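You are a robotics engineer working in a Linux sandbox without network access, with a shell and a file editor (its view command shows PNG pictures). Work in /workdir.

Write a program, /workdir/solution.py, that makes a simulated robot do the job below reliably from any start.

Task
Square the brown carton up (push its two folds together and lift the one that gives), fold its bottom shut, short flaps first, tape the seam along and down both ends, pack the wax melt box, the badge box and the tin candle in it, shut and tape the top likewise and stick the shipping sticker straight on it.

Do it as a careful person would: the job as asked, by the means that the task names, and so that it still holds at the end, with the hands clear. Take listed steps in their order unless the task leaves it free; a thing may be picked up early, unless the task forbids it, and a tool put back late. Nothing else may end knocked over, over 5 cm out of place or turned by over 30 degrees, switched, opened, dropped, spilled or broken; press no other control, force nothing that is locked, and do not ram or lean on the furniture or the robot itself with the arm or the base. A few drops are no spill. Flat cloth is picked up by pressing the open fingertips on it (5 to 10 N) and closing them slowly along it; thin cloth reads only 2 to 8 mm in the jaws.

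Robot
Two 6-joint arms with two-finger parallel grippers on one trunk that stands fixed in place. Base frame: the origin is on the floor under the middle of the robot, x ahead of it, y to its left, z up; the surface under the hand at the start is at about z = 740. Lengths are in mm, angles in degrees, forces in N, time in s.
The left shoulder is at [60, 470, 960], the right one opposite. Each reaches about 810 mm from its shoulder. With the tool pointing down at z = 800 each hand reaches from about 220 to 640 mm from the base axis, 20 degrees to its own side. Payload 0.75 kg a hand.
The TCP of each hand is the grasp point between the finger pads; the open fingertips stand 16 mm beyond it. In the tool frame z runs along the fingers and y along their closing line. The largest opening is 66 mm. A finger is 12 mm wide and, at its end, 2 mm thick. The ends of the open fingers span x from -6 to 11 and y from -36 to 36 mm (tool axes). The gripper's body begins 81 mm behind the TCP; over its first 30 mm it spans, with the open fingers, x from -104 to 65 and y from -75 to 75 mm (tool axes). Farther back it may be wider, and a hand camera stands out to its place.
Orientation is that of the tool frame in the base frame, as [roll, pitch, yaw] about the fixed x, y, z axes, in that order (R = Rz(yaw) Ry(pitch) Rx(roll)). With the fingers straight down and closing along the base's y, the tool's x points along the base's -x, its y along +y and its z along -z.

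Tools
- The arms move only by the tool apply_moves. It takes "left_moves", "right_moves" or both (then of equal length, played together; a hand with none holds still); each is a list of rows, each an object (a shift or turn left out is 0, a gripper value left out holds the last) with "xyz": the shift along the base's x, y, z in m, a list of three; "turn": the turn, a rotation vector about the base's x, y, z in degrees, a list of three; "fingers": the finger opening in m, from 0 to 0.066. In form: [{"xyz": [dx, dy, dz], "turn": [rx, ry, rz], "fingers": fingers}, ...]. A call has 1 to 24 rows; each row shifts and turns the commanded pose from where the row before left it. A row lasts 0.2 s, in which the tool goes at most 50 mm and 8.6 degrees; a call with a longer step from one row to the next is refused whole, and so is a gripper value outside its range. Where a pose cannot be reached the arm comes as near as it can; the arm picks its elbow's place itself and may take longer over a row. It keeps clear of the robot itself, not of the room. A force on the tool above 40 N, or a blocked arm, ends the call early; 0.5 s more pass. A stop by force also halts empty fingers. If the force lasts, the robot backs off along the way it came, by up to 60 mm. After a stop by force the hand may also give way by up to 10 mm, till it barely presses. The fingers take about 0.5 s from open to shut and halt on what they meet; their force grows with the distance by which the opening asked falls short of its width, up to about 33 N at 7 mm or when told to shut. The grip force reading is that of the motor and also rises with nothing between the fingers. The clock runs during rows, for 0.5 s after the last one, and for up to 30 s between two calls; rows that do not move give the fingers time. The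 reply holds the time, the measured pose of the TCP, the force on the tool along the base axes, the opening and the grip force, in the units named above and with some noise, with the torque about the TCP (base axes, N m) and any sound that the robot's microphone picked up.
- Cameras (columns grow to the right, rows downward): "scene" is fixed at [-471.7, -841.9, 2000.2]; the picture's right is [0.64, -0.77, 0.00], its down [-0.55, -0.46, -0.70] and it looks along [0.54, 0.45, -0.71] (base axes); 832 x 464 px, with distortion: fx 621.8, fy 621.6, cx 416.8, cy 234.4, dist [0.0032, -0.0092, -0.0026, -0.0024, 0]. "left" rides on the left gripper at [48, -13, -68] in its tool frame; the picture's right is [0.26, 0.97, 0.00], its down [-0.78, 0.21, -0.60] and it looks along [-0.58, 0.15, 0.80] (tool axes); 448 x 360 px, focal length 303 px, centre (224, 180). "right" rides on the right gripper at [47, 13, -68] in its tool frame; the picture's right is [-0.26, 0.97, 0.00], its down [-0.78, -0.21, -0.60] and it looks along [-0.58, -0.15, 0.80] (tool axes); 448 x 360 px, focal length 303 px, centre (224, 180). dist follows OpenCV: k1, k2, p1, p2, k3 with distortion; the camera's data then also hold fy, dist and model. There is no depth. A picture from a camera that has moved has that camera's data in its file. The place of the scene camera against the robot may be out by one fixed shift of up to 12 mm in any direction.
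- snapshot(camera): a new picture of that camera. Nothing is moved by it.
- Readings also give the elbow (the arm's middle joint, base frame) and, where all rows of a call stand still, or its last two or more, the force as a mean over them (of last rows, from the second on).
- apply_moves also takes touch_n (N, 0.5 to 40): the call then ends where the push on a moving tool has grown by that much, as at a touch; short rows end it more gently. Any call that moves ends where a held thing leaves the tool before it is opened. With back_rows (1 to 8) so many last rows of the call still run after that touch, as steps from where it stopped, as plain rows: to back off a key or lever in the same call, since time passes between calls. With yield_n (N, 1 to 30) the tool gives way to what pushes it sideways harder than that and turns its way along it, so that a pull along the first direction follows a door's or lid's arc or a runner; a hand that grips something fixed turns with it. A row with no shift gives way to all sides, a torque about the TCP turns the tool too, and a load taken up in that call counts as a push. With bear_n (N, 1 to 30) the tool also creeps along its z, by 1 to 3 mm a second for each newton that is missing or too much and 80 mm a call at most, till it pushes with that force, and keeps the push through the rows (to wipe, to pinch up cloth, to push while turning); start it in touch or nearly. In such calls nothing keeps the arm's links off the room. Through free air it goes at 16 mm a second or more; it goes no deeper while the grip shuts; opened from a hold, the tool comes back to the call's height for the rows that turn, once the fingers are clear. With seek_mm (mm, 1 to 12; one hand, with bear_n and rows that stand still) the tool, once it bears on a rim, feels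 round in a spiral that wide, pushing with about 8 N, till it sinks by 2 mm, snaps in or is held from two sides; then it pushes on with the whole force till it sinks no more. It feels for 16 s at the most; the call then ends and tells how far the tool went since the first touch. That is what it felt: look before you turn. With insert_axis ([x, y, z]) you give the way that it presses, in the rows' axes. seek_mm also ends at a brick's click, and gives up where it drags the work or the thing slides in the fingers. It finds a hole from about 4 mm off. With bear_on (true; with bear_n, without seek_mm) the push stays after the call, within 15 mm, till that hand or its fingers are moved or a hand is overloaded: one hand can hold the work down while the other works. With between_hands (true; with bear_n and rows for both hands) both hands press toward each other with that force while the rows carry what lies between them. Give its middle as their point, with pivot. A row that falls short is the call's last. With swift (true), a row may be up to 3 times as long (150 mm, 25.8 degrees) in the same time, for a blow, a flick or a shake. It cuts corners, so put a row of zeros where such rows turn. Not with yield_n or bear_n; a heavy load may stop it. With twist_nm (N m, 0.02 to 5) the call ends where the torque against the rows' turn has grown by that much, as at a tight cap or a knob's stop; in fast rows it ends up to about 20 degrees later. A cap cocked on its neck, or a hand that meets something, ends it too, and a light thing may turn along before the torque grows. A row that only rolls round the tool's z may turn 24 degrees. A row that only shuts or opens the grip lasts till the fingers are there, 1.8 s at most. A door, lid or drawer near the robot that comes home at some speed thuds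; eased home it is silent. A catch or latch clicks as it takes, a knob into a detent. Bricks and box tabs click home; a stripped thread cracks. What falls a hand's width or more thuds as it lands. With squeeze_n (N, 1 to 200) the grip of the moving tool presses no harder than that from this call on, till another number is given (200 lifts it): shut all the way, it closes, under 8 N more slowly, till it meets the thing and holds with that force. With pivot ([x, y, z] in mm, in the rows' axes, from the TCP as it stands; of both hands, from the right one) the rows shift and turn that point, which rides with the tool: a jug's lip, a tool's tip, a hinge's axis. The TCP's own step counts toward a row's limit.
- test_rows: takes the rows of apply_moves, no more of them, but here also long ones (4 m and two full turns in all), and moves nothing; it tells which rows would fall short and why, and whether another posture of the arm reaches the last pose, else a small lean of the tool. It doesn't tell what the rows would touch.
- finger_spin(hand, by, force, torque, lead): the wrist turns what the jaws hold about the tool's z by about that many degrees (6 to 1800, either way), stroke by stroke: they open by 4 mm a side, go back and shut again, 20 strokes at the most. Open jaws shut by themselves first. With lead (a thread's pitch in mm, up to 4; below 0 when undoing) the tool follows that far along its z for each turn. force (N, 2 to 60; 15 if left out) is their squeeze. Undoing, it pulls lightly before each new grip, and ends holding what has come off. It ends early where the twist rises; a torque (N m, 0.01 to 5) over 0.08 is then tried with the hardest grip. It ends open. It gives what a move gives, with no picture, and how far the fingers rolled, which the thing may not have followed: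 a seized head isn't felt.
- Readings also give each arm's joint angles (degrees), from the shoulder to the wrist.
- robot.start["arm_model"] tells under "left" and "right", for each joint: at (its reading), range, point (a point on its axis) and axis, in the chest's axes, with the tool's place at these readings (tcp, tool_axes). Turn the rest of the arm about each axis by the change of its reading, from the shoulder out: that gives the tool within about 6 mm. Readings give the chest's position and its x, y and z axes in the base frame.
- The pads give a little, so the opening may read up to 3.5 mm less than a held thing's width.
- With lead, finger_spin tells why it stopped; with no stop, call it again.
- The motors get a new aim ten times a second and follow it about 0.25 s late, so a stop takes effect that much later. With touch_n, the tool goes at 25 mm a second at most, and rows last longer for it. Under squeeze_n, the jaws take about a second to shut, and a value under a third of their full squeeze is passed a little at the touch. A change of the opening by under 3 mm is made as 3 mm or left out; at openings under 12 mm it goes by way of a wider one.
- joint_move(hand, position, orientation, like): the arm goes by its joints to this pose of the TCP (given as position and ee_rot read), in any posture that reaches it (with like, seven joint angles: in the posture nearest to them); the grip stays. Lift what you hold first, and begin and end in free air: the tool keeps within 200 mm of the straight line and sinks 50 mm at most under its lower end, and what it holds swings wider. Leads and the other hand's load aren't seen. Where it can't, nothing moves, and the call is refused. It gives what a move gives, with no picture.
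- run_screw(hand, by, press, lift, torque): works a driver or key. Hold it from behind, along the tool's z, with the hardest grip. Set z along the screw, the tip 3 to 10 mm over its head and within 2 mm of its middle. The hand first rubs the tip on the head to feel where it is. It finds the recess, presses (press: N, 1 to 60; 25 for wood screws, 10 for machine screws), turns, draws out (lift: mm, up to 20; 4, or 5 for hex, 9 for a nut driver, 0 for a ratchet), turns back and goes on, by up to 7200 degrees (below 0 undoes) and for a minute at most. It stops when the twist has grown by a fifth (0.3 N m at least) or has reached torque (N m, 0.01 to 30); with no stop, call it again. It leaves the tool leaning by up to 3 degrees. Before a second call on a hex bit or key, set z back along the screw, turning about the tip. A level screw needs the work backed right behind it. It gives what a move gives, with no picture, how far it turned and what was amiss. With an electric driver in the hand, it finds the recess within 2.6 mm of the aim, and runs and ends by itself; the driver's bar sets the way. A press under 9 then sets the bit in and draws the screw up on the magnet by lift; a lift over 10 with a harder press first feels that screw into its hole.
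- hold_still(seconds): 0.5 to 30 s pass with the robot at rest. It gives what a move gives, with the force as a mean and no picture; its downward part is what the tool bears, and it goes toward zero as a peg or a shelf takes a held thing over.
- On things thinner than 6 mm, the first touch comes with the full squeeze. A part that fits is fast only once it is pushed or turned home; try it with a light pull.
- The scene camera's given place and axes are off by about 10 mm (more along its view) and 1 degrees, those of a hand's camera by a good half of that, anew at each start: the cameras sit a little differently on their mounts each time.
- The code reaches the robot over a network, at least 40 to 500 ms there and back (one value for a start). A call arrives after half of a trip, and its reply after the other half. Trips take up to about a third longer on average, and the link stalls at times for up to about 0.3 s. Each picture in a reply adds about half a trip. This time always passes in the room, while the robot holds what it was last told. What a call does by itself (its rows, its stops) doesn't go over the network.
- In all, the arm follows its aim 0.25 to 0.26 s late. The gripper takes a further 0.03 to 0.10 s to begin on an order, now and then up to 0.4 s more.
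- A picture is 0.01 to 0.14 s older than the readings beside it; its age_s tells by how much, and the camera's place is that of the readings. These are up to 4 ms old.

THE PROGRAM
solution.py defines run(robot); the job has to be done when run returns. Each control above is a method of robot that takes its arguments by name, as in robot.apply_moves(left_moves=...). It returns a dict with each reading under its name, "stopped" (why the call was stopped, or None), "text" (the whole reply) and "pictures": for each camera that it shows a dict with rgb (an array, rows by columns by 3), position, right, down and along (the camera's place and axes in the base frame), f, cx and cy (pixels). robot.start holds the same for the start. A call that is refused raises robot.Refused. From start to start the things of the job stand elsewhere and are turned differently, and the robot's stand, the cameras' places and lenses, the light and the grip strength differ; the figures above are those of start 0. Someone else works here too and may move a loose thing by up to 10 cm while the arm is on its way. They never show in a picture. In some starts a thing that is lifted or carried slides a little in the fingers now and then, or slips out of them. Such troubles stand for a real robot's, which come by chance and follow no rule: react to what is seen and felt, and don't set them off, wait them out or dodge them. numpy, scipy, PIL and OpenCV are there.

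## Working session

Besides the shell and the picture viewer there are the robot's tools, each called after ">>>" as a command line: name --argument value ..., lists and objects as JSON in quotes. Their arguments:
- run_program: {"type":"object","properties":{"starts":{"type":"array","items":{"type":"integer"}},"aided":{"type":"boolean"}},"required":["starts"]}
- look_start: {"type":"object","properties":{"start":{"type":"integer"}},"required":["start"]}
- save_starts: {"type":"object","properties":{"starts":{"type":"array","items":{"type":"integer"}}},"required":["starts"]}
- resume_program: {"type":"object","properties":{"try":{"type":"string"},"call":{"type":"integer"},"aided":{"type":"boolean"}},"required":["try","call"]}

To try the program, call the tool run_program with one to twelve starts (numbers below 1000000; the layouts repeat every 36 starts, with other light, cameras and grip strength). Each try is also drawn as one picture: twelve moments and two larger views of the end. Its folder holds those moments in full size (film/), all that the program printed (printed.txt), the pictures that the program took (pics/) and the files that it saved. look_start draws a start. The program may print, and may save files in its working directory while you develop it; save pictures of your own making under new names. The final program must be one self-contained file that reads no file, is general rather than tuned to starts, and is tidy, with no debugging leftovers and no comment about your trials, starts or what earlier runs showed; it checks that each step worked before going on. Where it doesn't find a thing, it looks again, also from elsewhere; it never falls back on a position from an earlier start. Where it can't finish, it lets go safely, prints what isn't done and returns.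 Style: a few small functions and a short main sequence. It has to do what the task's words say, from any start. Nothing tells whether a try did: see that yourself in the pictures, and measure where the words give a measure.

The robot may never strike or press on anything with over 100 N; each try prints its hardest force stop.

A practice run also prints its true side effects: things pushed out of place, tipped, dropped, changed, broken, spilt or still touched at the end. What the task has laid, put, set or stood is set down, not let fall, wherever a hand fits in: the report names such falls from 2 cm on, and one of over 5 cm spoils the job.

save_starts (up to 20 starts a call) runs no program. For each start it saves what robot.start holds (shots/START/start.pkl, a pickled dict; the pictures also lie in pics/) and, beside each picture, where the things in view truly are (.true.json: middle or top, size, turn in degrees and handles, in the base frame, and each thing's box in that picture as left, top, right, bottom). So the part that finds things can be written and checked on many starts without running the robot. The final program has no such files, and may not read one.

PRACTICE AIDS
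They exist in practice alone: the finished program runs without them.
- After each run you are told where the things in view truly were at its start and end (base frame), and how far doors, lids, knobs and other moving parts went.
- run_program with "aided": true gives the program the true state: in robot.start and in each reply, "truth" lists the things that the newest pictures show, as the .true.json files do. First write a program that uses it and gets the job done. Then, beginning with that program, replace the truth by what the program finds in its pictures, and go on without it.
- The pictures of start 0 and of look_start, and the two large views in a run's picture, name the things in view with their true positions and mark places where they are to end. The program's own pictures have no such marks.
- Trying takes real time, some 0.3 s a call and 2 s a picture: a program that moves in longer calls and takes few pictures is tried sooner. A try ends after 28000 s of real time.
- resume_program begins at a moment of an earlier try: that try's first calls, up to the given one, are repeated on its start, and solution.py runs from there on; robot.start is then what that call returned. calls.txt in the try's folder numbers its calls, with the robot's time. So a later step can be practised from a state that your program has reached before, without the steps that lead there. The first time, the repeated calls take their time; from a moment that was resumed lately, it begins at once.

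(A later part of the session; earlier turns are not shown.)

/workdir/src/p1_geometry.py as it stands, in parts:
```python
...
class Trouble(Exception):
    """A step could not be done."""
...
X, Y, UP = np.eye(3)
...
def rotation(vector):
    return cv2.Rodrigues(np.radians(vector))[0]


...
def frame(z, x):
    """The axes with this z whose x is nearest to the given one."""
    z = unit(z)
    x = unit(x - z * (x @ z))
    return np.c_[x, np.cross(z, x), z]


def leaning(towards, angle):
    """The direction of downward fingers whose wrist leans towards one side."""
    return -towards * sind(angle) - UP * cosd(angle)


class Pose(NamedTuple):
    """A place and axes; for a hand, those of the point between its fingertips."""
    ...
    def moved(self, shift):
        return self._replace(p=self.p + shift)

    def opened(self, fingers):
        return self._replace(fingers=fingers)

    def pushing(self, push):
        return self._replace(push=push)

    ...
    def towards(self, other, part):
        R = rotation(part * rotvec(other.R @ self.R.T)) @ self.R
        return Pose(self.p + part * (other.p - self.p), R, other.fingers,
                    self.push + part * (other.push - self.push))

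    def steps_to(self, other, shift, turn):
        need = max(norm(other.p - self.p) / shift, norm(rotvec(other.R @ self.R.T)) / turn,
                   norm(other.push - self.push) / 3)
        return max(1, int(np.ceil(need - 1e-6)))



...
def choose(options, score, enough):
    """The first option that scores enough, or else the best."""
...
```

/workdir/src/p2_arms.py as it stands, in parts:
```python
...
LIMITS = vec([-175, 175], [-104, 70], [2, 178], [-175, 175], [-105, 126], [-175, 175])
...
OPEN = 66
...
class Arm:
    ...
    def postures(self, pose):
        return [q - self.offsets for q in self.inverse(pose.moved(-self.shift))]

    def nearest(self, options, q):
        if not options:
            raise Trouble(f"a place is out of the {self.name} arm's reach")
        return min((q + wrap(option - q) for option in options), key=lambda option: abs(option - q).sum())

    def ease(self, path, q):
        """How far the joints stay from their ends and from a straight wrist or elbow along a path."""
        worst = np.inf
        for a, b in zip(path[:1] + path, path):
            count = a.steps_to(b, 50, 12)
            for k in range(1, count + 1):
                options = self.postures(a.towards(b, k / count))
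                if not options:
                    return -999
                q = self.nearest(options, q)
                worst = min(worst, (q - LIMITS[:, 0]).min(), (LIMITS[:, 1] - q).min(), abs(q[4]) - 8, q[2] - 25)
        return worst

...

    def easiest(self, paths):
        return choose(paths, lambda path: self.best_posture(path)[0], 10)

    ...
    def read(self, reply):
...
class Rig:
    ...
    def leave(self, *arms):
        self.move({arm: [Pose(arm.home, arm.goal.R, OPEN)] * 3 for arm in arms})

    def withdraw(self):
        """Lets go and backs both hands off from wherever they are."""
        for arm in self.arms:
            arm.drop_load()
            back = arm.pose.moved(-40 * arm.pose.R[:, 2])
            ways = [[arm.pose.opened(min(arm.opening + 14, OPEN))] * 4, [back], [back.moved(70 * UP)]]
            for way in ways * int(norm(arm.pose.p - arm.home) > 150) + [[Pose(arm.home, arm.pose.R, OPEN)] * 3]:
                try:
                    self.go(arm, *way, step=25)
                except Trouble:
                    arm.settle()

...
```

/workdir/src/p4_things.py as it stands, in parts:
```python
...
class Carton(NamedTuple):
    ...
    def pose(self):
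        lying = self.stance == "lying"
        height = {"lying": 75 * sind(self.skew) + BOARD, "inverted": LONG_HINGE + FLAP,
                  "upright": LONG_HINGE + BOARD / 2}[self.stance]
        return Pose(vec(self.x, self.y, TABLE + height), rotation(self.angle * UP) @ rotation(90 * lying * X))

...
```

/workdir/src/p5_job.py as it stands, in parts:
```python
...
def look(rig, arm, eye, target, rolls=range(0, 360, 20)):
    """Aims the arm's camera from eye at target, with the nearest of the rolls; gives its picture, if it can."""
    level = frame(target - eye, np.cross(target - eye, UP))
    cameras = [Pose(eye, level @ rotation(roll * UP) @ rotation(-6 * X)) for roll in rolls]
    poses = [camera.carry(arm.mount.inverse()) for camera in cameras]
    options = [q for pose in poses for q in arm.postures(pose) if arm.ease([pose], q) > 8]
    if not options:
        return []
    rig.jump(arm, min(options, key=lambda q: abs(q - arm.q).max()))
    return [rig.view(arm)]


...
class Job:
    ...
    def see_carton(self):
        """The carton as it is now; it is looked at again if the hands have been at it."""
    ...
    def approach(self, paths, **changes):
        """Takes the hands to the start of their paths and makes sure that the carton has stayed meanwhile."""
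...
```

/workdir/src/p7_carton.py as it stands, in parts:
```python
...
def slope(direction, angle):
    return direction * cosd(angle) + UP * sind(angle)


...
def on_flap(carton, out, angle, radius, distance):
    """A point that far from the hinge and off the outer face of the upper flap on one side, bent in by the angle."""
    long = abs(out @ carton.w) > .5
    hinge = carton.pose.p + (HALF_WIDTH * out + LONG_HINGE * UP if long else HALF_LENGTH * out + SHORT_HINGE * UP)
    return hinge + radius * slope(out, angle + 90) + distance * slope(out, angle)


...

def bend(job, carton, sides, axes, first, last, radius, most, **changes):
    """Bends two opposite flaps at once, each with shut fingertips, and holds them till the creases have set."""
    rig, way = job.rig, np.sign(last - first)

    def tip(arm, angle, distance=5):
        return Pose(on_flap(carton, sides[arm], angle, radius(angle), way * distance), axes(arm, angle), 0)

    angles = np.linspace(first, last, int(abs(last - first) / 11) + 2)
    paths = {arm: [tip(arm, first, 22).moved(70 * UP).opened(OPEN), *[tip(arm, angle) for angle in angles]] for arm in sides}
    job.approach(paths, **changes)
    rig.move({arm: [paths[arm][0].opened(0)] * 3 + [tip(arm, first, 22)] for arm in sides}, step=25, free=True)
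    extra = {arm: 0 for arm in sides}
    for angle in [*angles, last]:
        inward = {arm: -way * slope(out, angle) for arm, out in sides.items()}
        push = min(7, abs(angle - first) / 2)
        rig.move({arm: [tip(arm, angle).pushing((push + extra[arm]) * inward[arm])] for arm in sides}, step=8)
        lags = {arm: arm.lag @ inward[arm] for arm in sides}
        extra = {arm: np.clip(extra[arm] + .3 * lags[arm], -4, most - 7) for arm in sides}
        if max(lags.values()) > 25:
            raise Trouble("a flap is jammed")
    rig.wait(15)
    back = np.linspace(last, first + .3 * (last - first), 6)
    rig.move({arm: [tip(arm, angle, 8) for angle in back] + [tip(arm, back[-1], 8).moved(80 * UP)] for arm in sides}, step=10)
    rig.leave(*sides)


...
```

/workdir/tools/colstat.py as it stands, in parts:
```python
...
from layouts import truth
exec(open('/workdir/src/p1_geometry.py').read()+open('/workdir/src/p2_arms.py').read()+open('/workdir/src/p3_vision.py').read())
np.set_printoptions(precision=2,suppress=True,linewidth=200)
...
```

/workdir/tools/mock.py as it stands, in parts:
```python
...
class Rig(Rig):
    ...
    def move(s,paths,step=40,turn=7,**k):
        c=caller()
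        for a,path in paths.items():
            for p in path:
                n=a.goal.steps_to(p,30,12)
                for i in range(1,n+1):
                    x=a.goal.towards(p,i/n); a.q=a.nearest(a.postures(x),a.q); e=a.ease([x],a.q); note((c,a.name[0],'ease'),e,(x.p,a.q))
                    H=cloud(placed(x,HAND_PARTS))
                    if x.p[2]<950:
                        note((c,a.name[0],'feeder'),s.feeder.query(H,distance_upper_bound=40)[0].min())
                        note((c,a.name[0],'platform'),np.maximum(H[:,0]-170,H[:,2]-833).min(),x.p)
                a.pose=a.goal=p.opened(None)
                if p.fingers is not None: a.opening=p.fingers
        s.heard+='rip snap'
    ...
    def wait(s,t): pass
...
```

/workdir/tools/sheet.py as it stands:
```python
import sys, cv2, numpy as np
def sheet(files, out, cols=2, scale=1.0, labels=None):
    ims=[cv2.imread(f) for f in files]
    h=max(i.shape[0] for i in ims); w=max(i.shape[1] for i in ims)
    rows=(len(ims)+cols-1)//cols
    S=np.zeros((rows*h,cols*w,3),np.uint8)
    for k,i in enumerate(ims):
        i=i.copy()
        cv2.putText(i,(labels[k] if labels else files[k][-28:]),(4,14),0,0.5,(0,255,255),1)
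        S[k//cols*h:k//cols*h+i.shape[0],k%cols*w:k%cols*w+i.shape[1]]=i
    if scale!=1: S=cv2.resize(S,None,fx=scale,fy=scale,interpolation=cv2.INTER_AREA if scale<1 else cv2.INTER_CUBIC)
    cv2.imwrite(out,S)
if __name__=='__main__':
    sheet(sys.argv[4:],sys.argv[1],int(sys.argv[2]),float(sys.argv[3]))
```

```bash
cd /workdir; cat tools/why.py tools/mk_h.py; cat tools/lg; cat tools/show.py; nproc
```

```text
import sys; sys.argv=['x']; exec(open('/workdir/tools/mock.py').read().split("if __name__")[0])
def trace(arm,path,home=True):
    if home: path=[Pose(arm.home,path[0].R),*path,Pose(arm.home,path[-1].R)]
    for q in arm.postures(path[0]):
        print(' branch',arm.ease(path,q))
        for p in path:
            o=arm.postures(p)
            if not o: print('   ',p.p,'OUT'); continue
            q=arm.nearest(o,q); print('   ',p.p,q)
job=setup(0)
_e=Rig.enter
def enter(s,paths):
    try: _e(s,paths)
    except Trouble:
        for a,p in paths.items(): trace(a,p[::2]+p[-1:])
        raise
Rig.enter=enter
try:
    for st in STEPS[1:]: st(job)
except Trouble: pass
import sys; sys.argv=['x']; exec(open('/workdir/tools/mock.py').read().split("if __name__")[0])
def trace(arm,path,home=True):
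    if home: path=[Pose(arm.home,path[0].R),*path,Pose(arm.home,path[-1].R)]
    for q in arm.postures(path[0]):
        print(' branch',arm.ease(path,q))
        for p in path:
            o=arm.postures(p)
            if not o: print('   ',p.p,'OUT'); continue
            q=arm.nearest(o,q); print('   ',p.p,q)
#!/bin/bash
cat $(ls -d /workdir/runs/${1}* | tail -1)/log.txt | tr -s ' ' | sed 's/\[ /[/g; s/the commanded pose now.*got//; s/the force on the tool changed by as much as was asked/TOUCH/'
import sys,glob,os
sys.path.insert(0,'/workdir/tools')
from sheet import sheet
import cv2,numpy as np
# usage: show.py [run|-] cols width n n n ...   (n: picture numbers; 'all', 'scene', 'left', 'right')
run=sorted(glob.glob('/workdir/runs/*'))[-1] if sys.argv[1]=='-' else sorted(glob.glob(f'/workdir/runs/{sys.argv[1]}*'))[0]
cols=int(sys.argv[2]); W=int(sys.argv[3]); fs=sorted(glob.glob(run+'/v*_*.png')); sel=[]
for a in sys.argv[4:]:
    if a=='all': sel+=[f for f in fs if '/000_' not in f]
    elif a=='film': sel+=sorted(glob.glob(run+'/film/*.png'))
    elif a in('scene','left','right'): sel+=[f for f in fs if a in os.path.basename(f) and '/000_' not in f]
    elif '-' in a:
        lo,hi=a.rstrip('slr').split('-'); c=a[-1] if a[-1] in 'slr' else ''
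        sel+=[f for f in fs if int(lo)<=int(os.path.basename(f).split('_')[0][1:])<=int(hi) and os.path.basename(f).split('_')[1].startswith(c)]
    else: sel+=[f for f in fs if int(os.path.basename(f).split('_')[0][1:])==int(a)]
ims=[]
for f in sel:
    i=cv2.imread(f); h=int(W*(0.56 if all('scene' in g or 'film' in g for g in sel) else 0.8)); k=min(W/i.shape[1],h/i.shape[0])
    i=cv2.resize(i,None,fx=k,fy=k,interpolation=cv2.INTER_AREA if k<1 else cv2.INTER_CUBIC)
    o=np.zeros((h,W,3),np.uint8); o[:min(h,i.shape[0]),:min(W,i.shape[1])]=i[:h,:W]
    cv2.putText(o,os.path.basename(f)[:-4],(3,14),0,0.5,(0,255,255),1); ims.append(o)
while len(ims)%cols: ims.append(ims[0]*0)
cv2.imwrite('/workdir/view/a.png',np.vstack([np.hstack(ims[i:i+cols]) for i in range(0,len(ims),cols)]))
2
```

```bash
cd /workdir; python3 tools/why.py 2>&1 | tail -40
```

```text
 branch -236.1353574085283
    [ 340.  220. 1030.] [ 29. -25. 149. 125.  28. 155.]
    [ 241. -141.  980.] [ 83.  28.  94.  67. -32. 235.]
    [ 273. -183.  895.] [ 80.  45.  82.  57. -32. 245.]
    [ 298. -171.  983.] [ 79.  36.  78.  83. -30. 220.]
    [ 332. -150. 1030.] [ 73.  31.  70. 130. -30. 189.]
    [ 366. -119. 1038.] [ 66.  28.  68. 161. -33. 175.]
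    [ 395.  -80. 1013.] [ 57.  26.  75. 188. -30. 166.]
    [406. -59. 967.] [ 53.  26.  83. 209. -24. 153.]
    [406. -59. 967.] [ 53.  26.  83. 209. -24. 153.]
    [ 340.  220. 1030.] [ 24. -20. 129. 231. -43. 115.]
 branch -69.57614452931972
    [ 340.  220. 1030.] [ 29. -25. 149. -55. -28. -25.]
    [ 241. -141.  980.] [  83.   28.   94. -113.   32.   55.]
    [ 273. -183.  895.] [  80.   45.   82. -123.   32.   65.]
    [ 298. -171.  983.] [ 79.  36.  78. -97.  30.  40.]
    [ 332. -150. 1030.] [ 73.  31.  70. -50.  30.   9.]
    [ 366. -119. 1038.] [ 66.  28.  68. -19.  33.  -5.]
    [ 395.  -80. 1013.] [ 57.  26.  75.   8.  30. -14.]
    [406. -59. 967.] [ 53.  26.  83.  29.  24. -27.]
    [406. -59. 967.] [ 53.  26.  83.  29.  24. -27.]
    [ 340.  220. 1030.] [ 24. -20. 129.  51.  43. -65.]
```

```bash
cd /workdir; python3 - <<'E'
import re
p='src/p2_arms.py'; s=open(p).read()
a=s.index("    def ease(self, path, q):"); b=s.index("    def easiest(self, paths):")
s=s[:a]+'''    def follow(self, path, q):
        """The ease of a path (how far the joints stay from their ends and from straight), and its last joint angles."""
        ease = np.inf
        for a, b in zip(path[:1] + path, path):
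            count = a.steps_to(b, 50, 12)
            for k in range(1, count + 1):
                options = self.postures(a.towards(b, k / count))
                if not options:
                    return -999, q
                q = self.nearest(options, q)
                ease = min(ease, (q - LIMITS[:, 0]).min(), (LIMITS[:, 1] - q).min(), abs(q[4]) - 8, q[2] - 25)
        return ease, q

    def way_home(self, pose, q):
        """The ease of the way home, the joint angles there, and the pose there: turned as it is, or pointing down."""
        down = Rotation.align_vectors([-UP], [pose.R[:, 2]])[0].as_matrix() @ pose.R
        ends = (Pose(self.home, R, OPEN) for R in (pose.R, down))
        return choose(((*self.follow([pose, end], q), end) for end in ends), lambda way: way[0], 12)

    def best_posture(self, path):
        """The ease of the path, from home and back there, and the joint angles to begin it with."""
        options = [(-999, None)]
        for q in self.postures(path[0]):
            ease, last = self.follow(path, q)
            if ease >= 0:
                there, q, _ = self.way_home(path[0], q)
                ease = min(ease, there, self.way_home(path[-1], last)[0])
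            options.append((ease, q))
        return max(options, key=lambda option: option[0])

'''+s[b:]
s=s.replace("self.move({arm: [Pose(arm.home, arm.goal.R, OPEN)] * 3 for arm in arms})","self.move({arm: [arm.way_home(arm.goal, arm.q)[2]] * 3 for arm in arms})")
s=s.replace("[[Pose(arm.home, arm.pose.R, OPEN)] * 3]:","[[arm.way_home(arm.pose, arm.q)[2]] * 3]:")
open(p,'w').write(s)
p='src/p5_job.py'; s=open(p).read()
s=s.replace("arm.ease([pose], q) > 8","arm.follow([pose], q)[0] > 8"); open(p,'w').write(s)
p='tools/mock.py'; s=open(p).read()
s=s.replace("e=a.ease([x],a.q)","e=a.follow([x],a.q)[0]"); open(p,'w').write(s)
for p in('tools/why.py','tools/mk_h.py'):
    s=open(p).read().replace("arm.ease(path,q)","arm.follow(path,q)[0]"); open(p,'w').write(s)
E
(python3 tools/mock.py $(seq 0 17) > /tmp/m1.txt 2>&1 &  python3 tools/mock.py $(seq 18 35) > /tmp/m2.txt 2>&1; wait); cat /tmp/m1.txt /tmp/m2.txt | tr '\n' '~' | sed 's/s ~\([0-9]\)/s | \1/g' | tr '~' '\n' | head -70
```

```text
0 FAIL short_flaps the left arm cannot follow its path
0 1s
1 FAIL short_flaps the left arm cannot follow its path
1 2s
2 FAIL short_flaps the left arm cannot follow its path
2 1s
3 FAIL short_flaps the left arm cannot follow its path
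3 2s
4 FAIL short_flaps the left arm cannot follow its path
4 1s
5 FAIL short_flaps the left arm cannot follow its path
5 1s
6 FAIL short_flaps the left arm cannot follow its path
6 1s
7 FAIL short_flaps the left arm cannot follow its path
7 2s
8 FAIL short_flaps the left arm cannot follow its path
8 2s 
    park l platform 1 [231. -15. 752.] 
    slide_flat place [ 340 -357  -90] 0  
    square_up l ease 0 (([ 340., -176.,  744.]), ([62., 70., 37., 24., 43., 48.])) 
    square_up l feeder 7 
9 FAIL short_flaps the left arm cannot follow its path
9 3s 
    slide_flat place [ 370 -291  -90] 0 
10 FAIL short_flaps the left arm cannot follow its path
10 1s
11 FAIL short_flaps the left arm cannot follow its path
11 1s
12 FAIL short_flaps the left arm cannot follow its path
12 1s 
    park l feeder 9 
13 FAIL short_flaps the left arm cannot follow its path
13 2s 
    slide_flat place [ 350 -335  -90] 0 
14 FAIL short_flaps the left arm cannot follow its path
14 2s
15 FAIL short_flaps the left arm cannot follow its path
15 1s
16 FAIL short_flaps the left arm cannot follow its path
16 1s
17 FAIL short_flaps the left arm cannot follow its path
17 1s
18 FAIL short_flaps the left arm cannot follow its path
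18 1s
19 FAIL short_flaps the left arm cannot follow its path
19 1s
20 FAIL short_flaps the left arm cannot follow its path
20 1s 
    slide_flat place [ 355 -324  -90] 0 
21 FAIL short_flaps the left arm cannot follow its path
21 1s
22 FAIL short_flaps the left arm cannot follow its path
22 2s 
    park l ease 2 (([571.,  31., 752.]), ([ 47.,  68.,  37., -25.,  55.,  54.]))
23 FAIL short_flaps the left arm cannot follow its path
23 2s 
    park r feeder 5 
24 FAIL short_flaps the left arm cannot follow its path
24 2s 
    park l feeder 9  
    square_up l feeder 7 
25 FAIL short_flaps the left arm cannot follow its path
25 1s
26 FAIL short_flaps the left arm cannot follow its path
26 2s
27 FAIL short_flaps the left arm cannot follow its path
27 1s
28 FAIL short_flaps the left arm cannot follow its path
28 1s
```

```bash
cd /workdir; python3 tools/why.py 2>&1 | tail -40; grep -n "short" tools/e3[0-9].py | head -20
```

```text
    [311. -57. 903.] [ 65.  27.  87.  -3.  33. 185.]
    [309. -51. 891.] [ 65.  29.  82.  -2.  42. 184.]
    [307. -48. 886.] [ 65.  31.  79.  -2.  46. 184.]
    [ 340.  220. 1030.] [ 36. -12. 109.  12.  62. 150.]
 branch -8.311811900358094
    [ 340.  220. 1030.] [  32.  -17.  118. -158.  -50.  -39.]
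    [ 285.   -6. 1038.] [  66.    9.   88. -183.  -49.    5.]
    [297. -30. 968.] [  65.   16.   90. -183.  -38.    5.]
    [306. -47. 963.] [  65.   20.   85. -183.  -39.    5.]
    [312. -57. 947.] [  65.   23.   84. -183.  -38.    5.]
    [312. -58. 930.] [  65.   24.   85. -183.  -35.    5.]
    [312. -58. 916.] [  65.   25.   87. -183.  -33.    5.]
    [311. -57. 903.] [  65.   27.   87. -183.  -33.    5.]
    [309. -51. 891.] [  65.   29.   82. -182.  -42.    4.]
    [307. -48. 886.] [  65.   31.   79. -182.  -46.    4.]
    [ 340.  220. 1030.] [  36.  -12.  109. -168.  -62.  -30.]
 branch 25.862342282188138
    [ 360. -400. 1030.] [ -6.   1.  99.  29. 100.  56.]
    [ 405. -234. 1038.] [17. 13. 82. 34. 92. 79.]
    [ 393. -210.  968.] [21. 14. 93. 35. 80. 74.]
    [ 384. -193.  963.] [24. 14. 94. 36. 77. 76.]
    [ 378. -183.  947.] [25. 15. 96. 37. 74. 75.]
    [ 378. -182.  930.] [25. 17. 98. 37. 72. 73.]
    [ 378. -182.  916.] [25. 18. 99. 38. 70. 72.]
    [ 379. -183.  903.] [ 26.  19. 100.  37.  68.  72.]
    [ 381. -189.  891.] [ 28.  18. 100.  30.  65.  76.]
    [ 383. -192.  886.] [ 29.  18. 100.  26.  64.  79.]
    [ 360. -400. 1030.] [ -1.  -3. 100.  21.  95.  61.]
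 branch 4.862342282188166
    [ 360. -400. 1030.] [  -6.    1.   99. -151. -100. -124.]
    [ 405. -234. 1038.] [  17.   13.   82. -146.  -92. -101.]
    [ 393. -210.  968.] [  21.   14.   93. -145.  -80. -106.]
    [ 384. -193.  963.] [  24.   14.   94. -144.  -77. -104.]
    [ 378. -183.  947.] [  25.   15.   96. -143.  -74. -105.]
    [ 378. -182.  930.] [  25.   17.   98. -143.  -72. -107.]
    [ 378. -182.  916.] [  25.   18.   99. -142.  -70. -108.]
    [ 379. -183.  903.] [  26.   19.  100. -143.  -68. -108.]
    [ 381. -189.  891.] [  28.   18.  100. -150.  -65. -104.]
    [ 383. -192.  886.] [  29.   18.  100. -154.  -64. -101.]
    [ 360. -400. 1030.] [  -1.   -3.  100. -159.  -95. -119.]
```

```bash
cd /workdir; python3 - <<'E'
p='src/p7_carton.py'; s=open(p).read()
a=s.index("def bend(job"); 
s=s[:a]+'''def bend(job, carton, sides, first, last, stance, most, **changes):
    """Bends two opposite flaps at once, each with shut fingertips, and holds them till the creases have set.

    stance(angle) gives the fingertips' distance from the hinge and the hand's lean.
    """
    rig, way = job.rig, np.sign(last - first)
    angles = np.linspace(first, last, int(abs(last - first) / 11) + 2)
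    back = np.linspace(last, first + .3 * (last - first), 6)

    def path_with(out, roll, lower):
        def tip(angle, distance):
            radius, lean = stance(angle)
            axes = frame(leaning(out, lean + lower), -out) @ rotation(roll * UP)
            return Pose(on_flap(carton, out, angle, radius, way * distance), axes, 0)

        return [tip(first, 22).moved(70 * UP).opened(OPEN), tip(first, 22), *[tip(angle, 5) for angle in angles],
                *[tip(angle, 8) for angle in back], tip(back[-1], 8).moved(80 * UP)]

    paths = {arm: arm.easiest(path_with(out, roll, lower) for lower in (0, 5, 10) for roll in (0, 25, -25))
             for arm, out in sides.items()}
    job.approach(paths, **changes)
    rig.move({arm: [path[0].opened(0)] * 3 + path[1:2] for arm, path in paths.items()}, step=25, free=True)
    extra = {arm: 0 for arm in sides}
    for k in [*range(len(angles)), len(angles) - 1]:
        inward = {arm: -way * slope(out, angles[k]) for arm, out in sides.items()}
        push = min(7, abs(angles[k] - first) / 2)
        rig.move({arm: [paths[arm][2 + k].pushing((push + extra[arm]) * inward[arm])] for arm in sides}, step=8)
        lags = {arm: arm.lag @ inward[arm] for arm in sides}
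        extra = {arm: np.clip(extra[arm] + .3 * lags[arm], -4, most - 7) for arm in sides}
        if max(lags.values()) > 25:
            raise Trouble("a flap is jammed")
    rig.wait(15)
    rig.move({arm: path[2 + len(angles):] for arm, path in paths.items()}, step=10)
    rig.leave(*sides)


def fold_short_flaps(job):
    """They go well past level, so that they spring back to about level."""
    carton = job.see_carton()
    bend(job, carton, {job.rig.left: -carton.u, job.rig.right: carton.u}, min(carton.near, carton.far, 50), 145,
         lambda angle: (np.interp(angle, (40, 80), (55, 36)), np.interp(angle, (110, 150), (35, 22))), 16, near=85, far=85)
    return True


def fold_long_flaps(job):
    carton = job.see_carton()
    if min(carton.left, carton.right) > 38:
        return True
    bend(job, carton, {arm: arm.side * carton.w for arm in job.rig.arms}, min(carton.left, carton.right), 88,
         lambda angle: (58, 35), 14, left=52, right=52)
'''
open(p,'w').write(s)
E
cat > tools/mockall <<'E'
#!/bin/bash
cd /workdir; (python3 tools/mock.py "$@" $(seq 0 17) > /tmp/m1.txt 2>&1 &  python3 tools/mock.py "$@" $(seq 18 35) > /tmp/m2.txt 2>&1; wait); cat /tmp/m1.txt /tmp/m2.txt | grep -v '^[0-9]* [0-9]*s$' | tr -s ' ' | tr -d '.'
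E
chmod +x tools/mockall; tools/mockall | head -70
```

```text
8 FAIL long_flaps the left arm cannot follow its path
8 2s 
 park l platform 1 [231 -15 752] 
 slide_flat place [ 340 -357 -90] 0 
 square_up l ease 0 (([ 340, -176, 744]), ([62, 70, 37, 24, 43, 48])) 
 square_up l feeder 7 
 drag place [ 350 -145 -20] 0 
9 4s 
 slide_flat place [ 370 -291 -90] 0 
12 1s 
 park l feeder 9 
13 3s 
 slide_flat place [ 350 -335 -90] 0 
 drag place [ 360 -130 -14] 0 
20 2s 
 slide_flat place [ 355 -324 -90] 0 
 drag place [ 360 -130 -14] 0 
22 3s 
 park l ease 2 (([571, 31, 752]), ([ 47, 68, 37, -25, 55, 54]))
23 3s 
 park r feeder 5 
24 3s 
 park l feeder 9 
 square_up l feeder 7 
30 2s 
 park l platform -13 [272 325 793] 
 slide_flat r ease 3 (([426, -3, 826]), ([ 52, 62, 28, 0, 89, -36]))
```

```bash
cd /workdir; tools/bd
```

```text
(no output)
```

>>> run_program --starts '[0,13]' --aided true

```text
start 0: the program ran to its end; ended at 138 s after 100 calls; force stops 0; side effects: none; picture: runs/078_start0/film.png
truly, at the start (base frame, mm): brown carton middle [358.0, -149.0, 742.0], turned -79.0 degrees; wax melt box middle [340.0, 203.0, 756.0], turned -85.0 degrees; brown carton inside top [314.0, -157.0, 818.0], turned -79.0 degrees; badge box middle [248.0, 177.0, 754.0], turned 1.0 degrees; tin candle middle [279.0, 95.0, 758.0], turned -152.0 degrees; shipping sticker middle [473.0, 146.0, 815.0], turned -103.0 degrees; brown carton left wall middle [352.0, -119.0, 748.0], turned to 2.0 degrees (shut 90.0, open 0.0); brown carton back wall middle [386.0, -296.0, 751.0], turned to 178.0 degrees (shut 90.0, open 0.0); brown carton front top flap middle [445.0, -131.0, 742.0], turned to 0.0 degrees (shut 90.0, open 0.0); brown carton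 left top flap middle [435.0, -103.0, 748.0], turned to 0.0 degrees (shut 90.0, open 0.0); brown carton front bottom flap middle [270.0, -166.0, 742.0], turned to 0.0 degrees (shut 90.0, open 0.0); brown carton left bottom flap middle [268.0, -135.0, 748.0], turned to 0.0 degrees (shut 90.0, open 0.0); brown carton back top flap middle [474.0, -279.0, 751.0], turned to 0.0 degrees (shut 90.0, open 0.0); brown carton back bottom flap middle [299.0, -313.0, 751.0], turned to 0.0 degrees (shut 90.0, open 0.0); label feeder middle [498.0, 141.0, 777.0], turned -103.0 degrees; red tape gun middle [506.0, -491.0, 769.0], turned -8.0 degrees
truly, at the end (base frame, mm): wax melt box middle [340.0, 203.0, 756.0], turned -85.0 degrees; brown carton inside top [314.0, -157.0, 818.0], turned -79.0 degrees; badge box middle [248.0, 177.0, 754.0], turned 1.0 degrees; tin candle middle [267.0, 285.0, 758.0], turned 7.0 degrees; shipping sticker middle [473.0, 146.0, 815.0], turned -103.0 degrees; red tape gun middle [408.0, -652.0, 769.0], turned 6.0 degrees; label feeder middle [498.0, 141.0, 777.0], turned -103.0 degrees; brown carton right bottom flap middle [309.0, -342.0, 744.0], turned to -0.0 degrees (shut 90.0, open 0.0); brown carton right wall middle [392.0, -325.0, 744.0], turned to 2.0 degrees (shut 90.0, open 0.0); brown carton back bottom flap middle [299.0, -313.0, 751.0], turned to 0.0 degrees (shut 90.0, open 0.0); brown carton back wall middle [386.0, -296.0, 751.0], turned to 178.0 degrees (shut 90.0, open 0.0); brown carton right top flap middle [476.0, -309.0, 744.0], turned to -0.0 degrees (shut 90.0, open 0.0); brown carton back top flap middle [474.0, -279.0, 751.0], turned to 0.0 degrees (shut 90.0, open 0.0)
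truly, parts that move: brown carton left wall turns from 90 (shut) to 0 (open) degrees: 2 at the start, 2 to 2 on the way, 2 at the end; brown carton back wall turns from 90 (shut) to 0 (open) degrees: 178 at the start, 178 to 178 on the way, 178 at the end; brown carton front top flap turns from 90 (shut) to 0 (open) degrees: 0 at the start, 0 to 0 on the way, 0 at the end; brown carton left top flap turns from 90 (shut) to 0 (open) degrees: 0 at the start, 0 to 0 on the way, 0 at the end; brown carton front bottom flap turns from 90 (shut) to 0 (open) degrees: 0 at the start, 0 to 0 on the way, 0 at the end; brown carton left bottom flap turns from 90 (shut) to 0 (open) degrees: 0 at the start, 0 to 0 on the way, 0 at the end; brown carton back top flap turns from 90 (shut) to 0 (open) degrees: 0 at the start, 0 to 0 on the way, 0 at the end; brown carton back bottom flap turns from 90 (shut) to 0 (open) degrees: 0 at the start, 0 to 0 on the way, 0 at the end
FAILED erect

start 13: the program ran to its end; ended at 262 s after 208 calls; force stops 0; side effects: none; picture: runs/078_start13/film.png
truly, at the start (base frame, mm): brown carton middle [367.0, -212.0, 742.0], turned -113.0 degrees; wax melt box middle [371.0, -26.0, 756.0], turned -81.0 degrees; brown carton inside top [326.0, -195.0, 818.0], turned -113.0 degrees; badge box middle [269.0, 108.0, 754.0], turned 114.0 degrees; tin candle middle [261.0, -5.0, 758.0], turned -42.0 degrees; shipping sticker middle [510.0, 2.0, 815.0], turned -88.0 degrees; brown carton back top flap middle [392.0, -384.0, 751.0], turned to 0.0 degrees (shut 90.0, open 0.0); brown carton front top flap middle [449.0, -246.0, 742.0], turned to 0.0 degrees (shut 90.0, open 0.0); brown carton left top flap middle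 [457.0, -217.0, 748.0], turned to 0.0 degrees (shut 90.0, open 0.0); label feeder middle [536.0, 4.0, 777.0], turned -88.0 degrees; brown carton back wall middle [310.0, -350.0, 751.0], turned to 178.0 degrees (shut 90.0, open 0.0); brown carton left wall middle [379.0, -184.0, 748.0], turned to 2.0 degrees (shut 90.0, open 0.0); brown carton left bottom flap middle [300.0, -152.0, 748.0], turned to 0.0 degrees (shut 90.0, open 0.0); red tape gun middle [443.0, -577.0, 769.0], turned 20.0 degrees; brown carton front bottom flap middle [285.0, -178.0, 742.0], turned to 0.0 degrees (shut 90.0, open 0.0); brown carton back bottom flap middle [228.0, -316.0, 751.0], turned to 0.0 degrees (shut 90.0, open 0.0)
truly, at the end (base frame, mm): brown carton middle [367.0, -212.0, 742.0], turned -113.0 degrees; wax melt box middle [371.0, -26.0, 756.0], turned -81.0 degrees; brown carton inside top [326.0, -195.0, 818.0], turned -113.0 degrees; badge box middle [265.0, 188.0, 754.0], turned -179.0 degrees; tin candle middle [371.0, 188.0, 758.0], turned 110.0 degrees; shipping sticker middle [510.0, 2.0, 815.0], turned -88.0 degrees; brown carton back top flap middle [392.0, -384.0, 751.0], turned to 0.0 degrees (shut 90.0, open 0.0); brown carton back wall middle [310.0, -350.0, 751.0], turned to 178.0 degrees (shut 90.0, open 0.0); brown carton back bottom flap middle [228.0, -316.0, 751.0], turned to 0.0 degrees (shut 90.0, open 0.0); brown carton front top flap middle [449.0, -246.0, 742.0], turned to 0.0 degrees (shut 90.0, open 0.0); brown carton left top flap middle [457.0, -217.0, 748.0], turned to 0.0 degrees (shut 90.0, open 0.0); brown carton left wall middle [379.0, -184.0, 748.0], turned to 2.0 degrees (shut 90.0, open 0.0); red tape gun middle [424.0, -643.0, 769.0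], turned 7.0 degrees; brown carton front bottom flap middle [285.0, -178.0, 742.0], turned to 0.0 degrees (shut 90.0, open 0.0); brown carton left bottom flap middle [300.0, -152.0, 748.0], turned to 0.0 degrees (shut 90.0, open 0.0); label feeder middle [536.0, 4.0, 777.0], turned -88.0 degrees
truly, parts that move: brown carton back top flap turns from 90 (shut) to 0 (open) degrees: 0 at the start, 0 to 0 on the way, 0 at the end; brown carton front top flap turns from 90 (shut) to 0 (open) degrees: 0 at the start, 0 to 0 on the way, 0 at the end; brown carton left top flap turns from 90 (shut) to 0 (open) degrees: 0 at the start, 0 to 0 on the way, 0 at the end; brown carton back wall turns from 90 (shut) to 0 (open) degrees: 178 at the start, 178 to 178 on the way, 178 at the end; brown carton left wall turns from 90 (shut) to 0 (open) degrees: 2 at the start, 2 to 2 on the way, 2 at the end; brown carton left bottom flap turns from 90 (shut) to 0 (open) degrees: 0 at the start, 0 to 0 on the way, 0 at the end; brown carton front bottom flap turns from 90 (shut) to 0 (open) degrees: 0 at the start, 0 to 0 on the way, 0 at the end; brown carton back bottom flap turns from 90 (shut) to 0 (open) degrees: 0 at the start, 0 to 0 on the way, 0 at the end
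FAILED clear_the_bench
```

```bash
cd /workdir; tools/lg 078_start0 | grep -v jump | cut -c1-190 | head -70; echo; tools/lg 078_start13 | grep -E '##|====|!' | cut -c1-170 | tail -42
```

```text
==== find_everything call 0 real 0 sim 0.0
 ## [40] find_everything wax melt box ('337.9 210.0', np.float64(-84.8)) | true ([340.0, 203.0, 756.0], -85.0, 0)
 ## [40] find_everything badge box ('245.1 183.0', np.float64(0.3)) | true ([248.0, 177.0, 754.0], 1.0, 0)
 ## [40] find_everything tin candle ('277.4 101.4', np.float64(-69.5)) | true ([279.0, 95.0, 758.0], -152.0, 0)
 ## [40] find_everything tape gun ('511.4 -487.5', np.float64(-7.8)) | true ([506.0, -491.0, 769.0], -8.0, 0)
 ## [40] find_everything sticker ('495.7 146.8', np.float64(-13.3)) | true ([498.0, 141.0, 777.0], -103.0, 0)
 ## [40] find_flat_carton lying 371.3 -217.3 -78.8 3.6 flaps 0 0 0 0 q 0.83 (3s) | true 372.0 -222.1 746.2 az -79.0 uz -0.00 vz -0.00 th 2 ft=0 fb=0 rt=0 rb=0 bt=0 bb=0 lt=0 lb=0
==== clear_the_bench call 40 real 121 sim 47.4
 ## [43] find tape gun ('512.0 -487.1', np.float64(-7.2)) | true ([506.0, -491.0, 769.0], -8.0, 0)
[45] enter r 466.3 -499.1 879.0 e -0.5 -0.6 -1.0 F -3 0 0 P 0 0 0 op 66.1 q -5 16 102 1 62 5
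 ## [47] grasp_gun tape gun ('513.3 -488.1', np.float64(-7.1)) | true ([506.0, -491.0, 769.0], -8.0, 0)
[48] grasp_gun r 470.3 -500.5 801.6 e 2.3 -0.9 1.6 F 1 0 1 P 0 0 0 op 50.1 q -5 24 106 1 49 5
[49] grasp_gun r 468.7 -500.5 750.2 e 0.7 -1.0 0.2 F 0 0 2 P 0 0 0 op 50.1 q -5 30 108 1 41 5
[50] take_hold r 469.0 -500.9 749.5 e 1.0 -1.3 -0.5 F 0 0 6 P 0 0 0 op 21.8 q -5 30 108 1 41 5
[51] slide_gun r 376.4 -669.3 748.9 e -1.7 1.5 -1.1 F -3 2 2 P 0 0 0 op 21.8 q -33 26 116 0 37 -36
[52] slide_gun r 377.6 -671.2 749.0 e -0.5 -0.5 -1.0 F -1 0 2 P 0 0 0 op 49.8 q -34 26 116 1 37 -36
[53] slide_gun r 374.0 -670.7 860.0 e -4.1 0.1 -0.0 F 0 -1 -2 P 0 0 0 op 49.8 q -34 12 112 1 56 -35
[54] leave r 357.3 -401.8 1029.6 e -2.7 -1.8 -0.4 F -2 -1 0 P 0 0 0 op 65.8 q 12 -11 104 1 86 11
 ## [57] find tape gun ('415.1 -646.4', np.float64(6.1)) | true ([408.0, -652.0, 769.0], 6.0, 0)
 ## [60] find badge box NOT FOUND | true ([248.0, 177.0, 754.0], 1.0, 0)
 ## [69] find badge box ('245.8 183.8', np.float64(-0.3)) | true ([248.0, 177.0, 754.0], 1.0, 0)
 ## [72] find wax melt box ('340.6 209.4', np.float64(-84.3)) | true ([340.0, 203.0, 756.0], -85.0, 0)
 ## [75] find tin candle ('278.9 101.5', np.float64(-68.7)) | true ([279.0, 95.0, 758.0], -152.0, 0)
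[77] enter l 278.8 103.5 851.8 e -0.1 1.9 -0.2 F -2 4 1 P 0 0 0 op 66.1 q 57 23 96 4 64 -146
 ## [79] carry tin candle ('278.8 100.2', np.float64(-67.1)) | true ([279.0, 95.0, 758.0], -152.0, 0)
[80] carry l 279.5 99.7 792.4 e 0.8 -0.5 0.4 F 0 -1 1 P 0 0 0 op 66.1 q 57 29 98 4 54 -145
[81] carry l 278.9 100.0 752.1 e 0.1 -0.2 0.1 F 0 0 2 P 0 0 0 op 66.1 q 57 34 99 4 49 -146
[82] take_hold l 278.7 100.4 751.0 e -0.1 0.2 -1.0 F -1 0 4 P 0 0 0 op 51.0 q 57 34 99 4 49 -145
[84] carry l 266.2 288.4 853.2 e 1.2 -1.6 1.2 F 3 -2 -2 P 0 0 0 op 51.0 q 40 -2 131 3 52 -4
[85] carry l 266.3 291.1 750.5 e 1.3 1.1 0.0 F 0 1 3 P 0 0 0 op 51.0 q 39 16 136 3 30 -5
[86] carry l 265.6 291.5 749.6 e 0.6 1.5 -0.9 F 0 -1 0 P 0 0 0 op 63.8 q 39 16 136 3 30 -4
[87] carry l 264.4 293.1 851.1 e -0.6 3.1 -0.9 F -2 0 -3 P 0 0 0 op 63.8 q 39 -2 132 4 52 -5
[88] leave l 339.3 223.4 1027.7 e -0.7 3.4 -2.3 F -4 2 -1 P 0 0 0 op 63.8 q 40 5 87 3 91 -4
 ## [91] find tin candle NOT FOUND | true ([267.0, 285.0, 758.0], 7.0, 0)
 ## [100] find tin candle ('265.6 290.9', np.float64(103.1)) | true ([267.0, 285.0, 758.0], 7.0, 0)
==== erect call 100 real 336 sim 137.8
==== FAILED Traceback (most recent call last):
 File "solution.py", line 1425, in run
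 try: step(job)
 ~~~~^^^^^
 File "solution.py", line 1284, in erect
 job.repeat(slide_flat)
 ~~~~~~~~~~^^^^^^^^^^^^
 File "solution.py", line 922, in repeat
 if step(self, *args):
 ~~~~^^^^^^^^^^^^^
 File "solution.py", line 1051, in slide_flat
 aside = [carton.put((max(carton.x, 410), place[1], carton.angle))] * (abs(wrap(carton.angle - place[2])) > 40)
 ~~~~~~~~~~~~~~~~~~~~~~~~~~~~~~~~~~~~~~~~~~~~~~~~~~~~~~~~~~~^~~~~~~~~~~~~~~~~~~~~~~~~~~~~~~~~~~~~~~~~~~
TypeError: can't multiply sequence by non-int of type 'numpy.bool'


==== find_everything call 0 real 0 sim 0.0
 ## [40] find_everything wax melt box ('369.9 -27.9', np.float64(98.3)) | true ([371.0, -26.0, 756.0], -81.0, 0)
 ## [40] find_everything badge box NOT FOUND | true ([269.0, 108.0, 754.0], 114.0, 0)
 ## [49] find badge box ('270.3 105.9', np.float64(-66.9)) | true ([269.0, 108.0, 754.0], 114.0, 0)
 ## [49] find_everything tin candle NOT FOUND | true ([261.0, -5.0, 758.0], -42.0, 0)
 ## [58] find tin candle NOT FOUND | true ([261.0, -5.0, 758.0], -42.0, 0)
 ## [67] find tin candle ('260.1 -7.1', np.float64(-107.5)) | true ([261.0, -5.0, 758.0], -42.0, 0)
 ## [67] find_everything tape gun ('439.7 -577.9', np.float64(19.4)) | true ([443.0, -577.0, 769.0], 20.0, 0)
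 ## [67] find_everything sticker ('535.5 -1.9', np.float64(1.8)) | true ([536.0, 4.0, 777.0], -88.0, 0)
 ## [67] find_flat_carton lying 336.3 -284.1 -113.0 1.6 flaps 0 0 0 0 q 0.95 (4s) | true 338.4 -281.1 746.5 az -112.5 uz 0.00 vz 0.00 th 2 ft=0 fb=0 bt=0 bb=0 lt=0 lb=0
==== clear_the_bench call 67 real 191 sim 80.1
 ## [70] find tape gun ('439.8 -576.6', np.float64(19.6)) | true ([443.0, -577.0, 769.0], 20.0, 0)
 ## [74] grasp_gun tape gun ('438.7 -579.4', np.float64(19.7)) | true ([443.0, -577.0, 769.0], 20.0, 0)
 ## [84] find tape gun ('421.3 -643.3', np.float64(6.2)) | true ([424.0, -643.0, 769.0], 7.0, 0)
 ## [87] find badge box ('269.1 105.8', np.float64(-67.5)) | true ([269.0, 108.0, 754.0], 114.0, 0)
 ## [91] carry badge box ('270.7 105.1', np.float64(-67.2)) | true ([269.0, 108.0, 754.0], 114.0, 0)
 ## [102] find badge box NOT FOUND | true ([265.0, 188.0, 754.0], -179.0, 0)
 ## [111] find badge box ('264.8 188.0', np.float64(177.3)) | true ([265.0, 188.0, 754.0], -179.0, 0)
 ## [114] find tin candle NOT FOUND | true ([261.0, -5.0, 758.0], -42.0, 0)
 ## [123] find tin candle NOT FOUND | true ([261.0, -5.0, 758.0], -42.0, 0)
 ## [132] find tin candle ('260.0 -7.5', np.float64(-16.3)) | true ([261.0, -5.0, 758.0], -42.0, 0)
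 ## [136] carry tin candle ('259.1 -7.8', np.float64(-4.5)) | true ([261.0, -5.0, 758.0], -42.0, 0)
 ## [148] find tin candle ('372.0 185.7', np.float64(-131.3)) | true ([371.0, 188.0, 758.0], 110.0, 0)
 ## [151] find wax melt box ('370.8 -31.3', np.float64(98.4)) | true ([371.0, -26.0, 756.0], -81.0, 0)
 ## [155] carry wax melt box NOT FOUND | true ([371.0, -26.0, 756.0], -81.0, 0)
 ## TROUBLE the wax melt box has been moved
 ## [163] find wax melt box ('371.2 -31.5', np.float64(98.3)) | true ([371.0, -26.0, 756.0], -81.0, 0)
 ## [167] carry wax melt box NOT FOUND | true ([371.0, -26.0, 756.0], -81.0, 0)
 ## TROUBLE the wax melt box has been moved
 ## [175] find wax melt box ('371.3 -31.6', np.float64(98.2)) | true ([371.0, -26.0, 756.0], -81.0, 0)
 ## [179] carry wax melt box NOT FOUND | true ([371.0, -26.0, 756.0], -81.0, 0)
 ## TROUBLE the wax melt box has been moved
 ## [187] find wax melt box ('371.4 -31.0', np.float64(98.2)) | true ([371.0, -26.0, 756.0], -81.0, 0)
 ## [191] carry wax melt box NOT FOUND | true ([371.0, -26.0, 756.0], -81.0, 0)
 ## TROUBLE the wax melt box has been moved
 ## [199] find wax melt box ('370.5 -31.9', np.float64(97.9)) | true ([371.0, -26.0, 756.0], -81.0, 0)
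 ## [203] carry wax melt box NOT FOUND | true ([371.0, -26.0, 756.0], -81.0, 0)
 ## TROUBLE the wax melt box has been moved
 ## TROUBLE the wax melt box has been moved
==== FAILED Traceback (most recent call last):
```

```bash
cd /workdir; cat tools/off.py; python3 tools/show.py 078_start13 4 330 101 102 113 114 154 155 && cp view/a.png view/b.png; python3 tools/show.py 078_start0 4 330 59 60 90 91; python3 -c "
import cv2,numpy as np
cv2.imwrite('view/a.png',np.vstack([cv2.imread('view/b.png'),cv2.imread('view/a.png')]))"
```

```text
# offline: rebuild the views of a run
import sys,glob,pickle,time,os
exec(''.join(open(f).read() for f in sorted(glob.glob('/workdir/src/p*.py'))))
np.set_printoptions(precision=1,suppress=True,linewidth=200)
class FakeRig(Rig):
    def __init__(s): 
        s.left=Arm('left',1,ZERO); s.right=Arm('right',-1,ZERO); s.arms=(s.left,s.right)
def load(run):
    d=sorted(glob.glob(f'/workdir/runs/{run}*'))[0]; D=pickle.load(open(d+'/shots.pkl','rb')); rig=FakeRig(); rig.scene_error=D['scene']
    for a,(o,t,m,g) in zip(rig.arms,D['cal']): a.offsets,a.shift,a.mount,a.given_mount=o,t,Pose(*m),Pose(*g)
    V=[]; T={}
    for s in D['shots']:
        arm={'left':rig.left,'right':rig.right}.get(s['cam'])
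        if arm: arm.q=s['q']; arm.opening=s['opening']
        v=View(rig,arm,dict(s['pic'],rgb=cv2.imread(f"{d}/v{s['n']:03d}_{s['cam']}.png")[...,::-1].copy())); v.truth=s['truth']; v.n=s['n']; v.by=s['by']; v.poses=s['poses']; V.append(v)
        for k,t in v.truth.items(): T.setdefault(k,t)
    cams={None:'scene',rig.left:'left',rig.right:'right'}
    rig.table_tones={a:(D['tones'][n] if D.get('tones') else table_tone([v for v in V[:24] if v.arm is a])) for a,n in cams.items()}
    return rig,V,T
def draw(v,parts,col=(0,255,0),im=None):
    im=v.rgb[...,::-1].copy() if im is None else im
    m,_=outline(v,parts)
    for p in mark_pixels(v,parts,m): cv2.circle(im,tuple(np.int32(np.round(p))),0,col,-1)
    return im
def sheet(ims,cols,W=448,out='/workdir/view/a.png'):
    o=[]
    for i in ims:
        h=int(W*.8); k=min(W/i.shape[1],h/i.shape[0]); i=cv2.resize(i,None,fx=k,fy=k,interpolation=cv2.INTER_AREA if k<1 else cv2.INTER_CUBIC); c=np.zeros((h,W,3),np.uint8); c[:min(h,i.shape[0]),:min(W,i.shape[1])]=i[:h,:W]; o.append(c)
    while len(o)%cols: o.append(o[0]*0)
    cv2.imwrite(out,np.vstack([np.hstack(o[i:i+cols]) for i in range(0,len(o),cols)]))
PAL=dict(table=(200,200,200),white=(255,255,255),wall=(120,160,120),card=(60,110,170),tape=(0,120,255),red=(0,0,220),yellow=(0,230,230),pink=(200,100,255),teal=(170,170,0),dark=(0,0,0))
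def seg(v): L=paint(v); return np.uint8(sum(L[k][...,None]*np.array(c) for k,c in PAL.items()))
```

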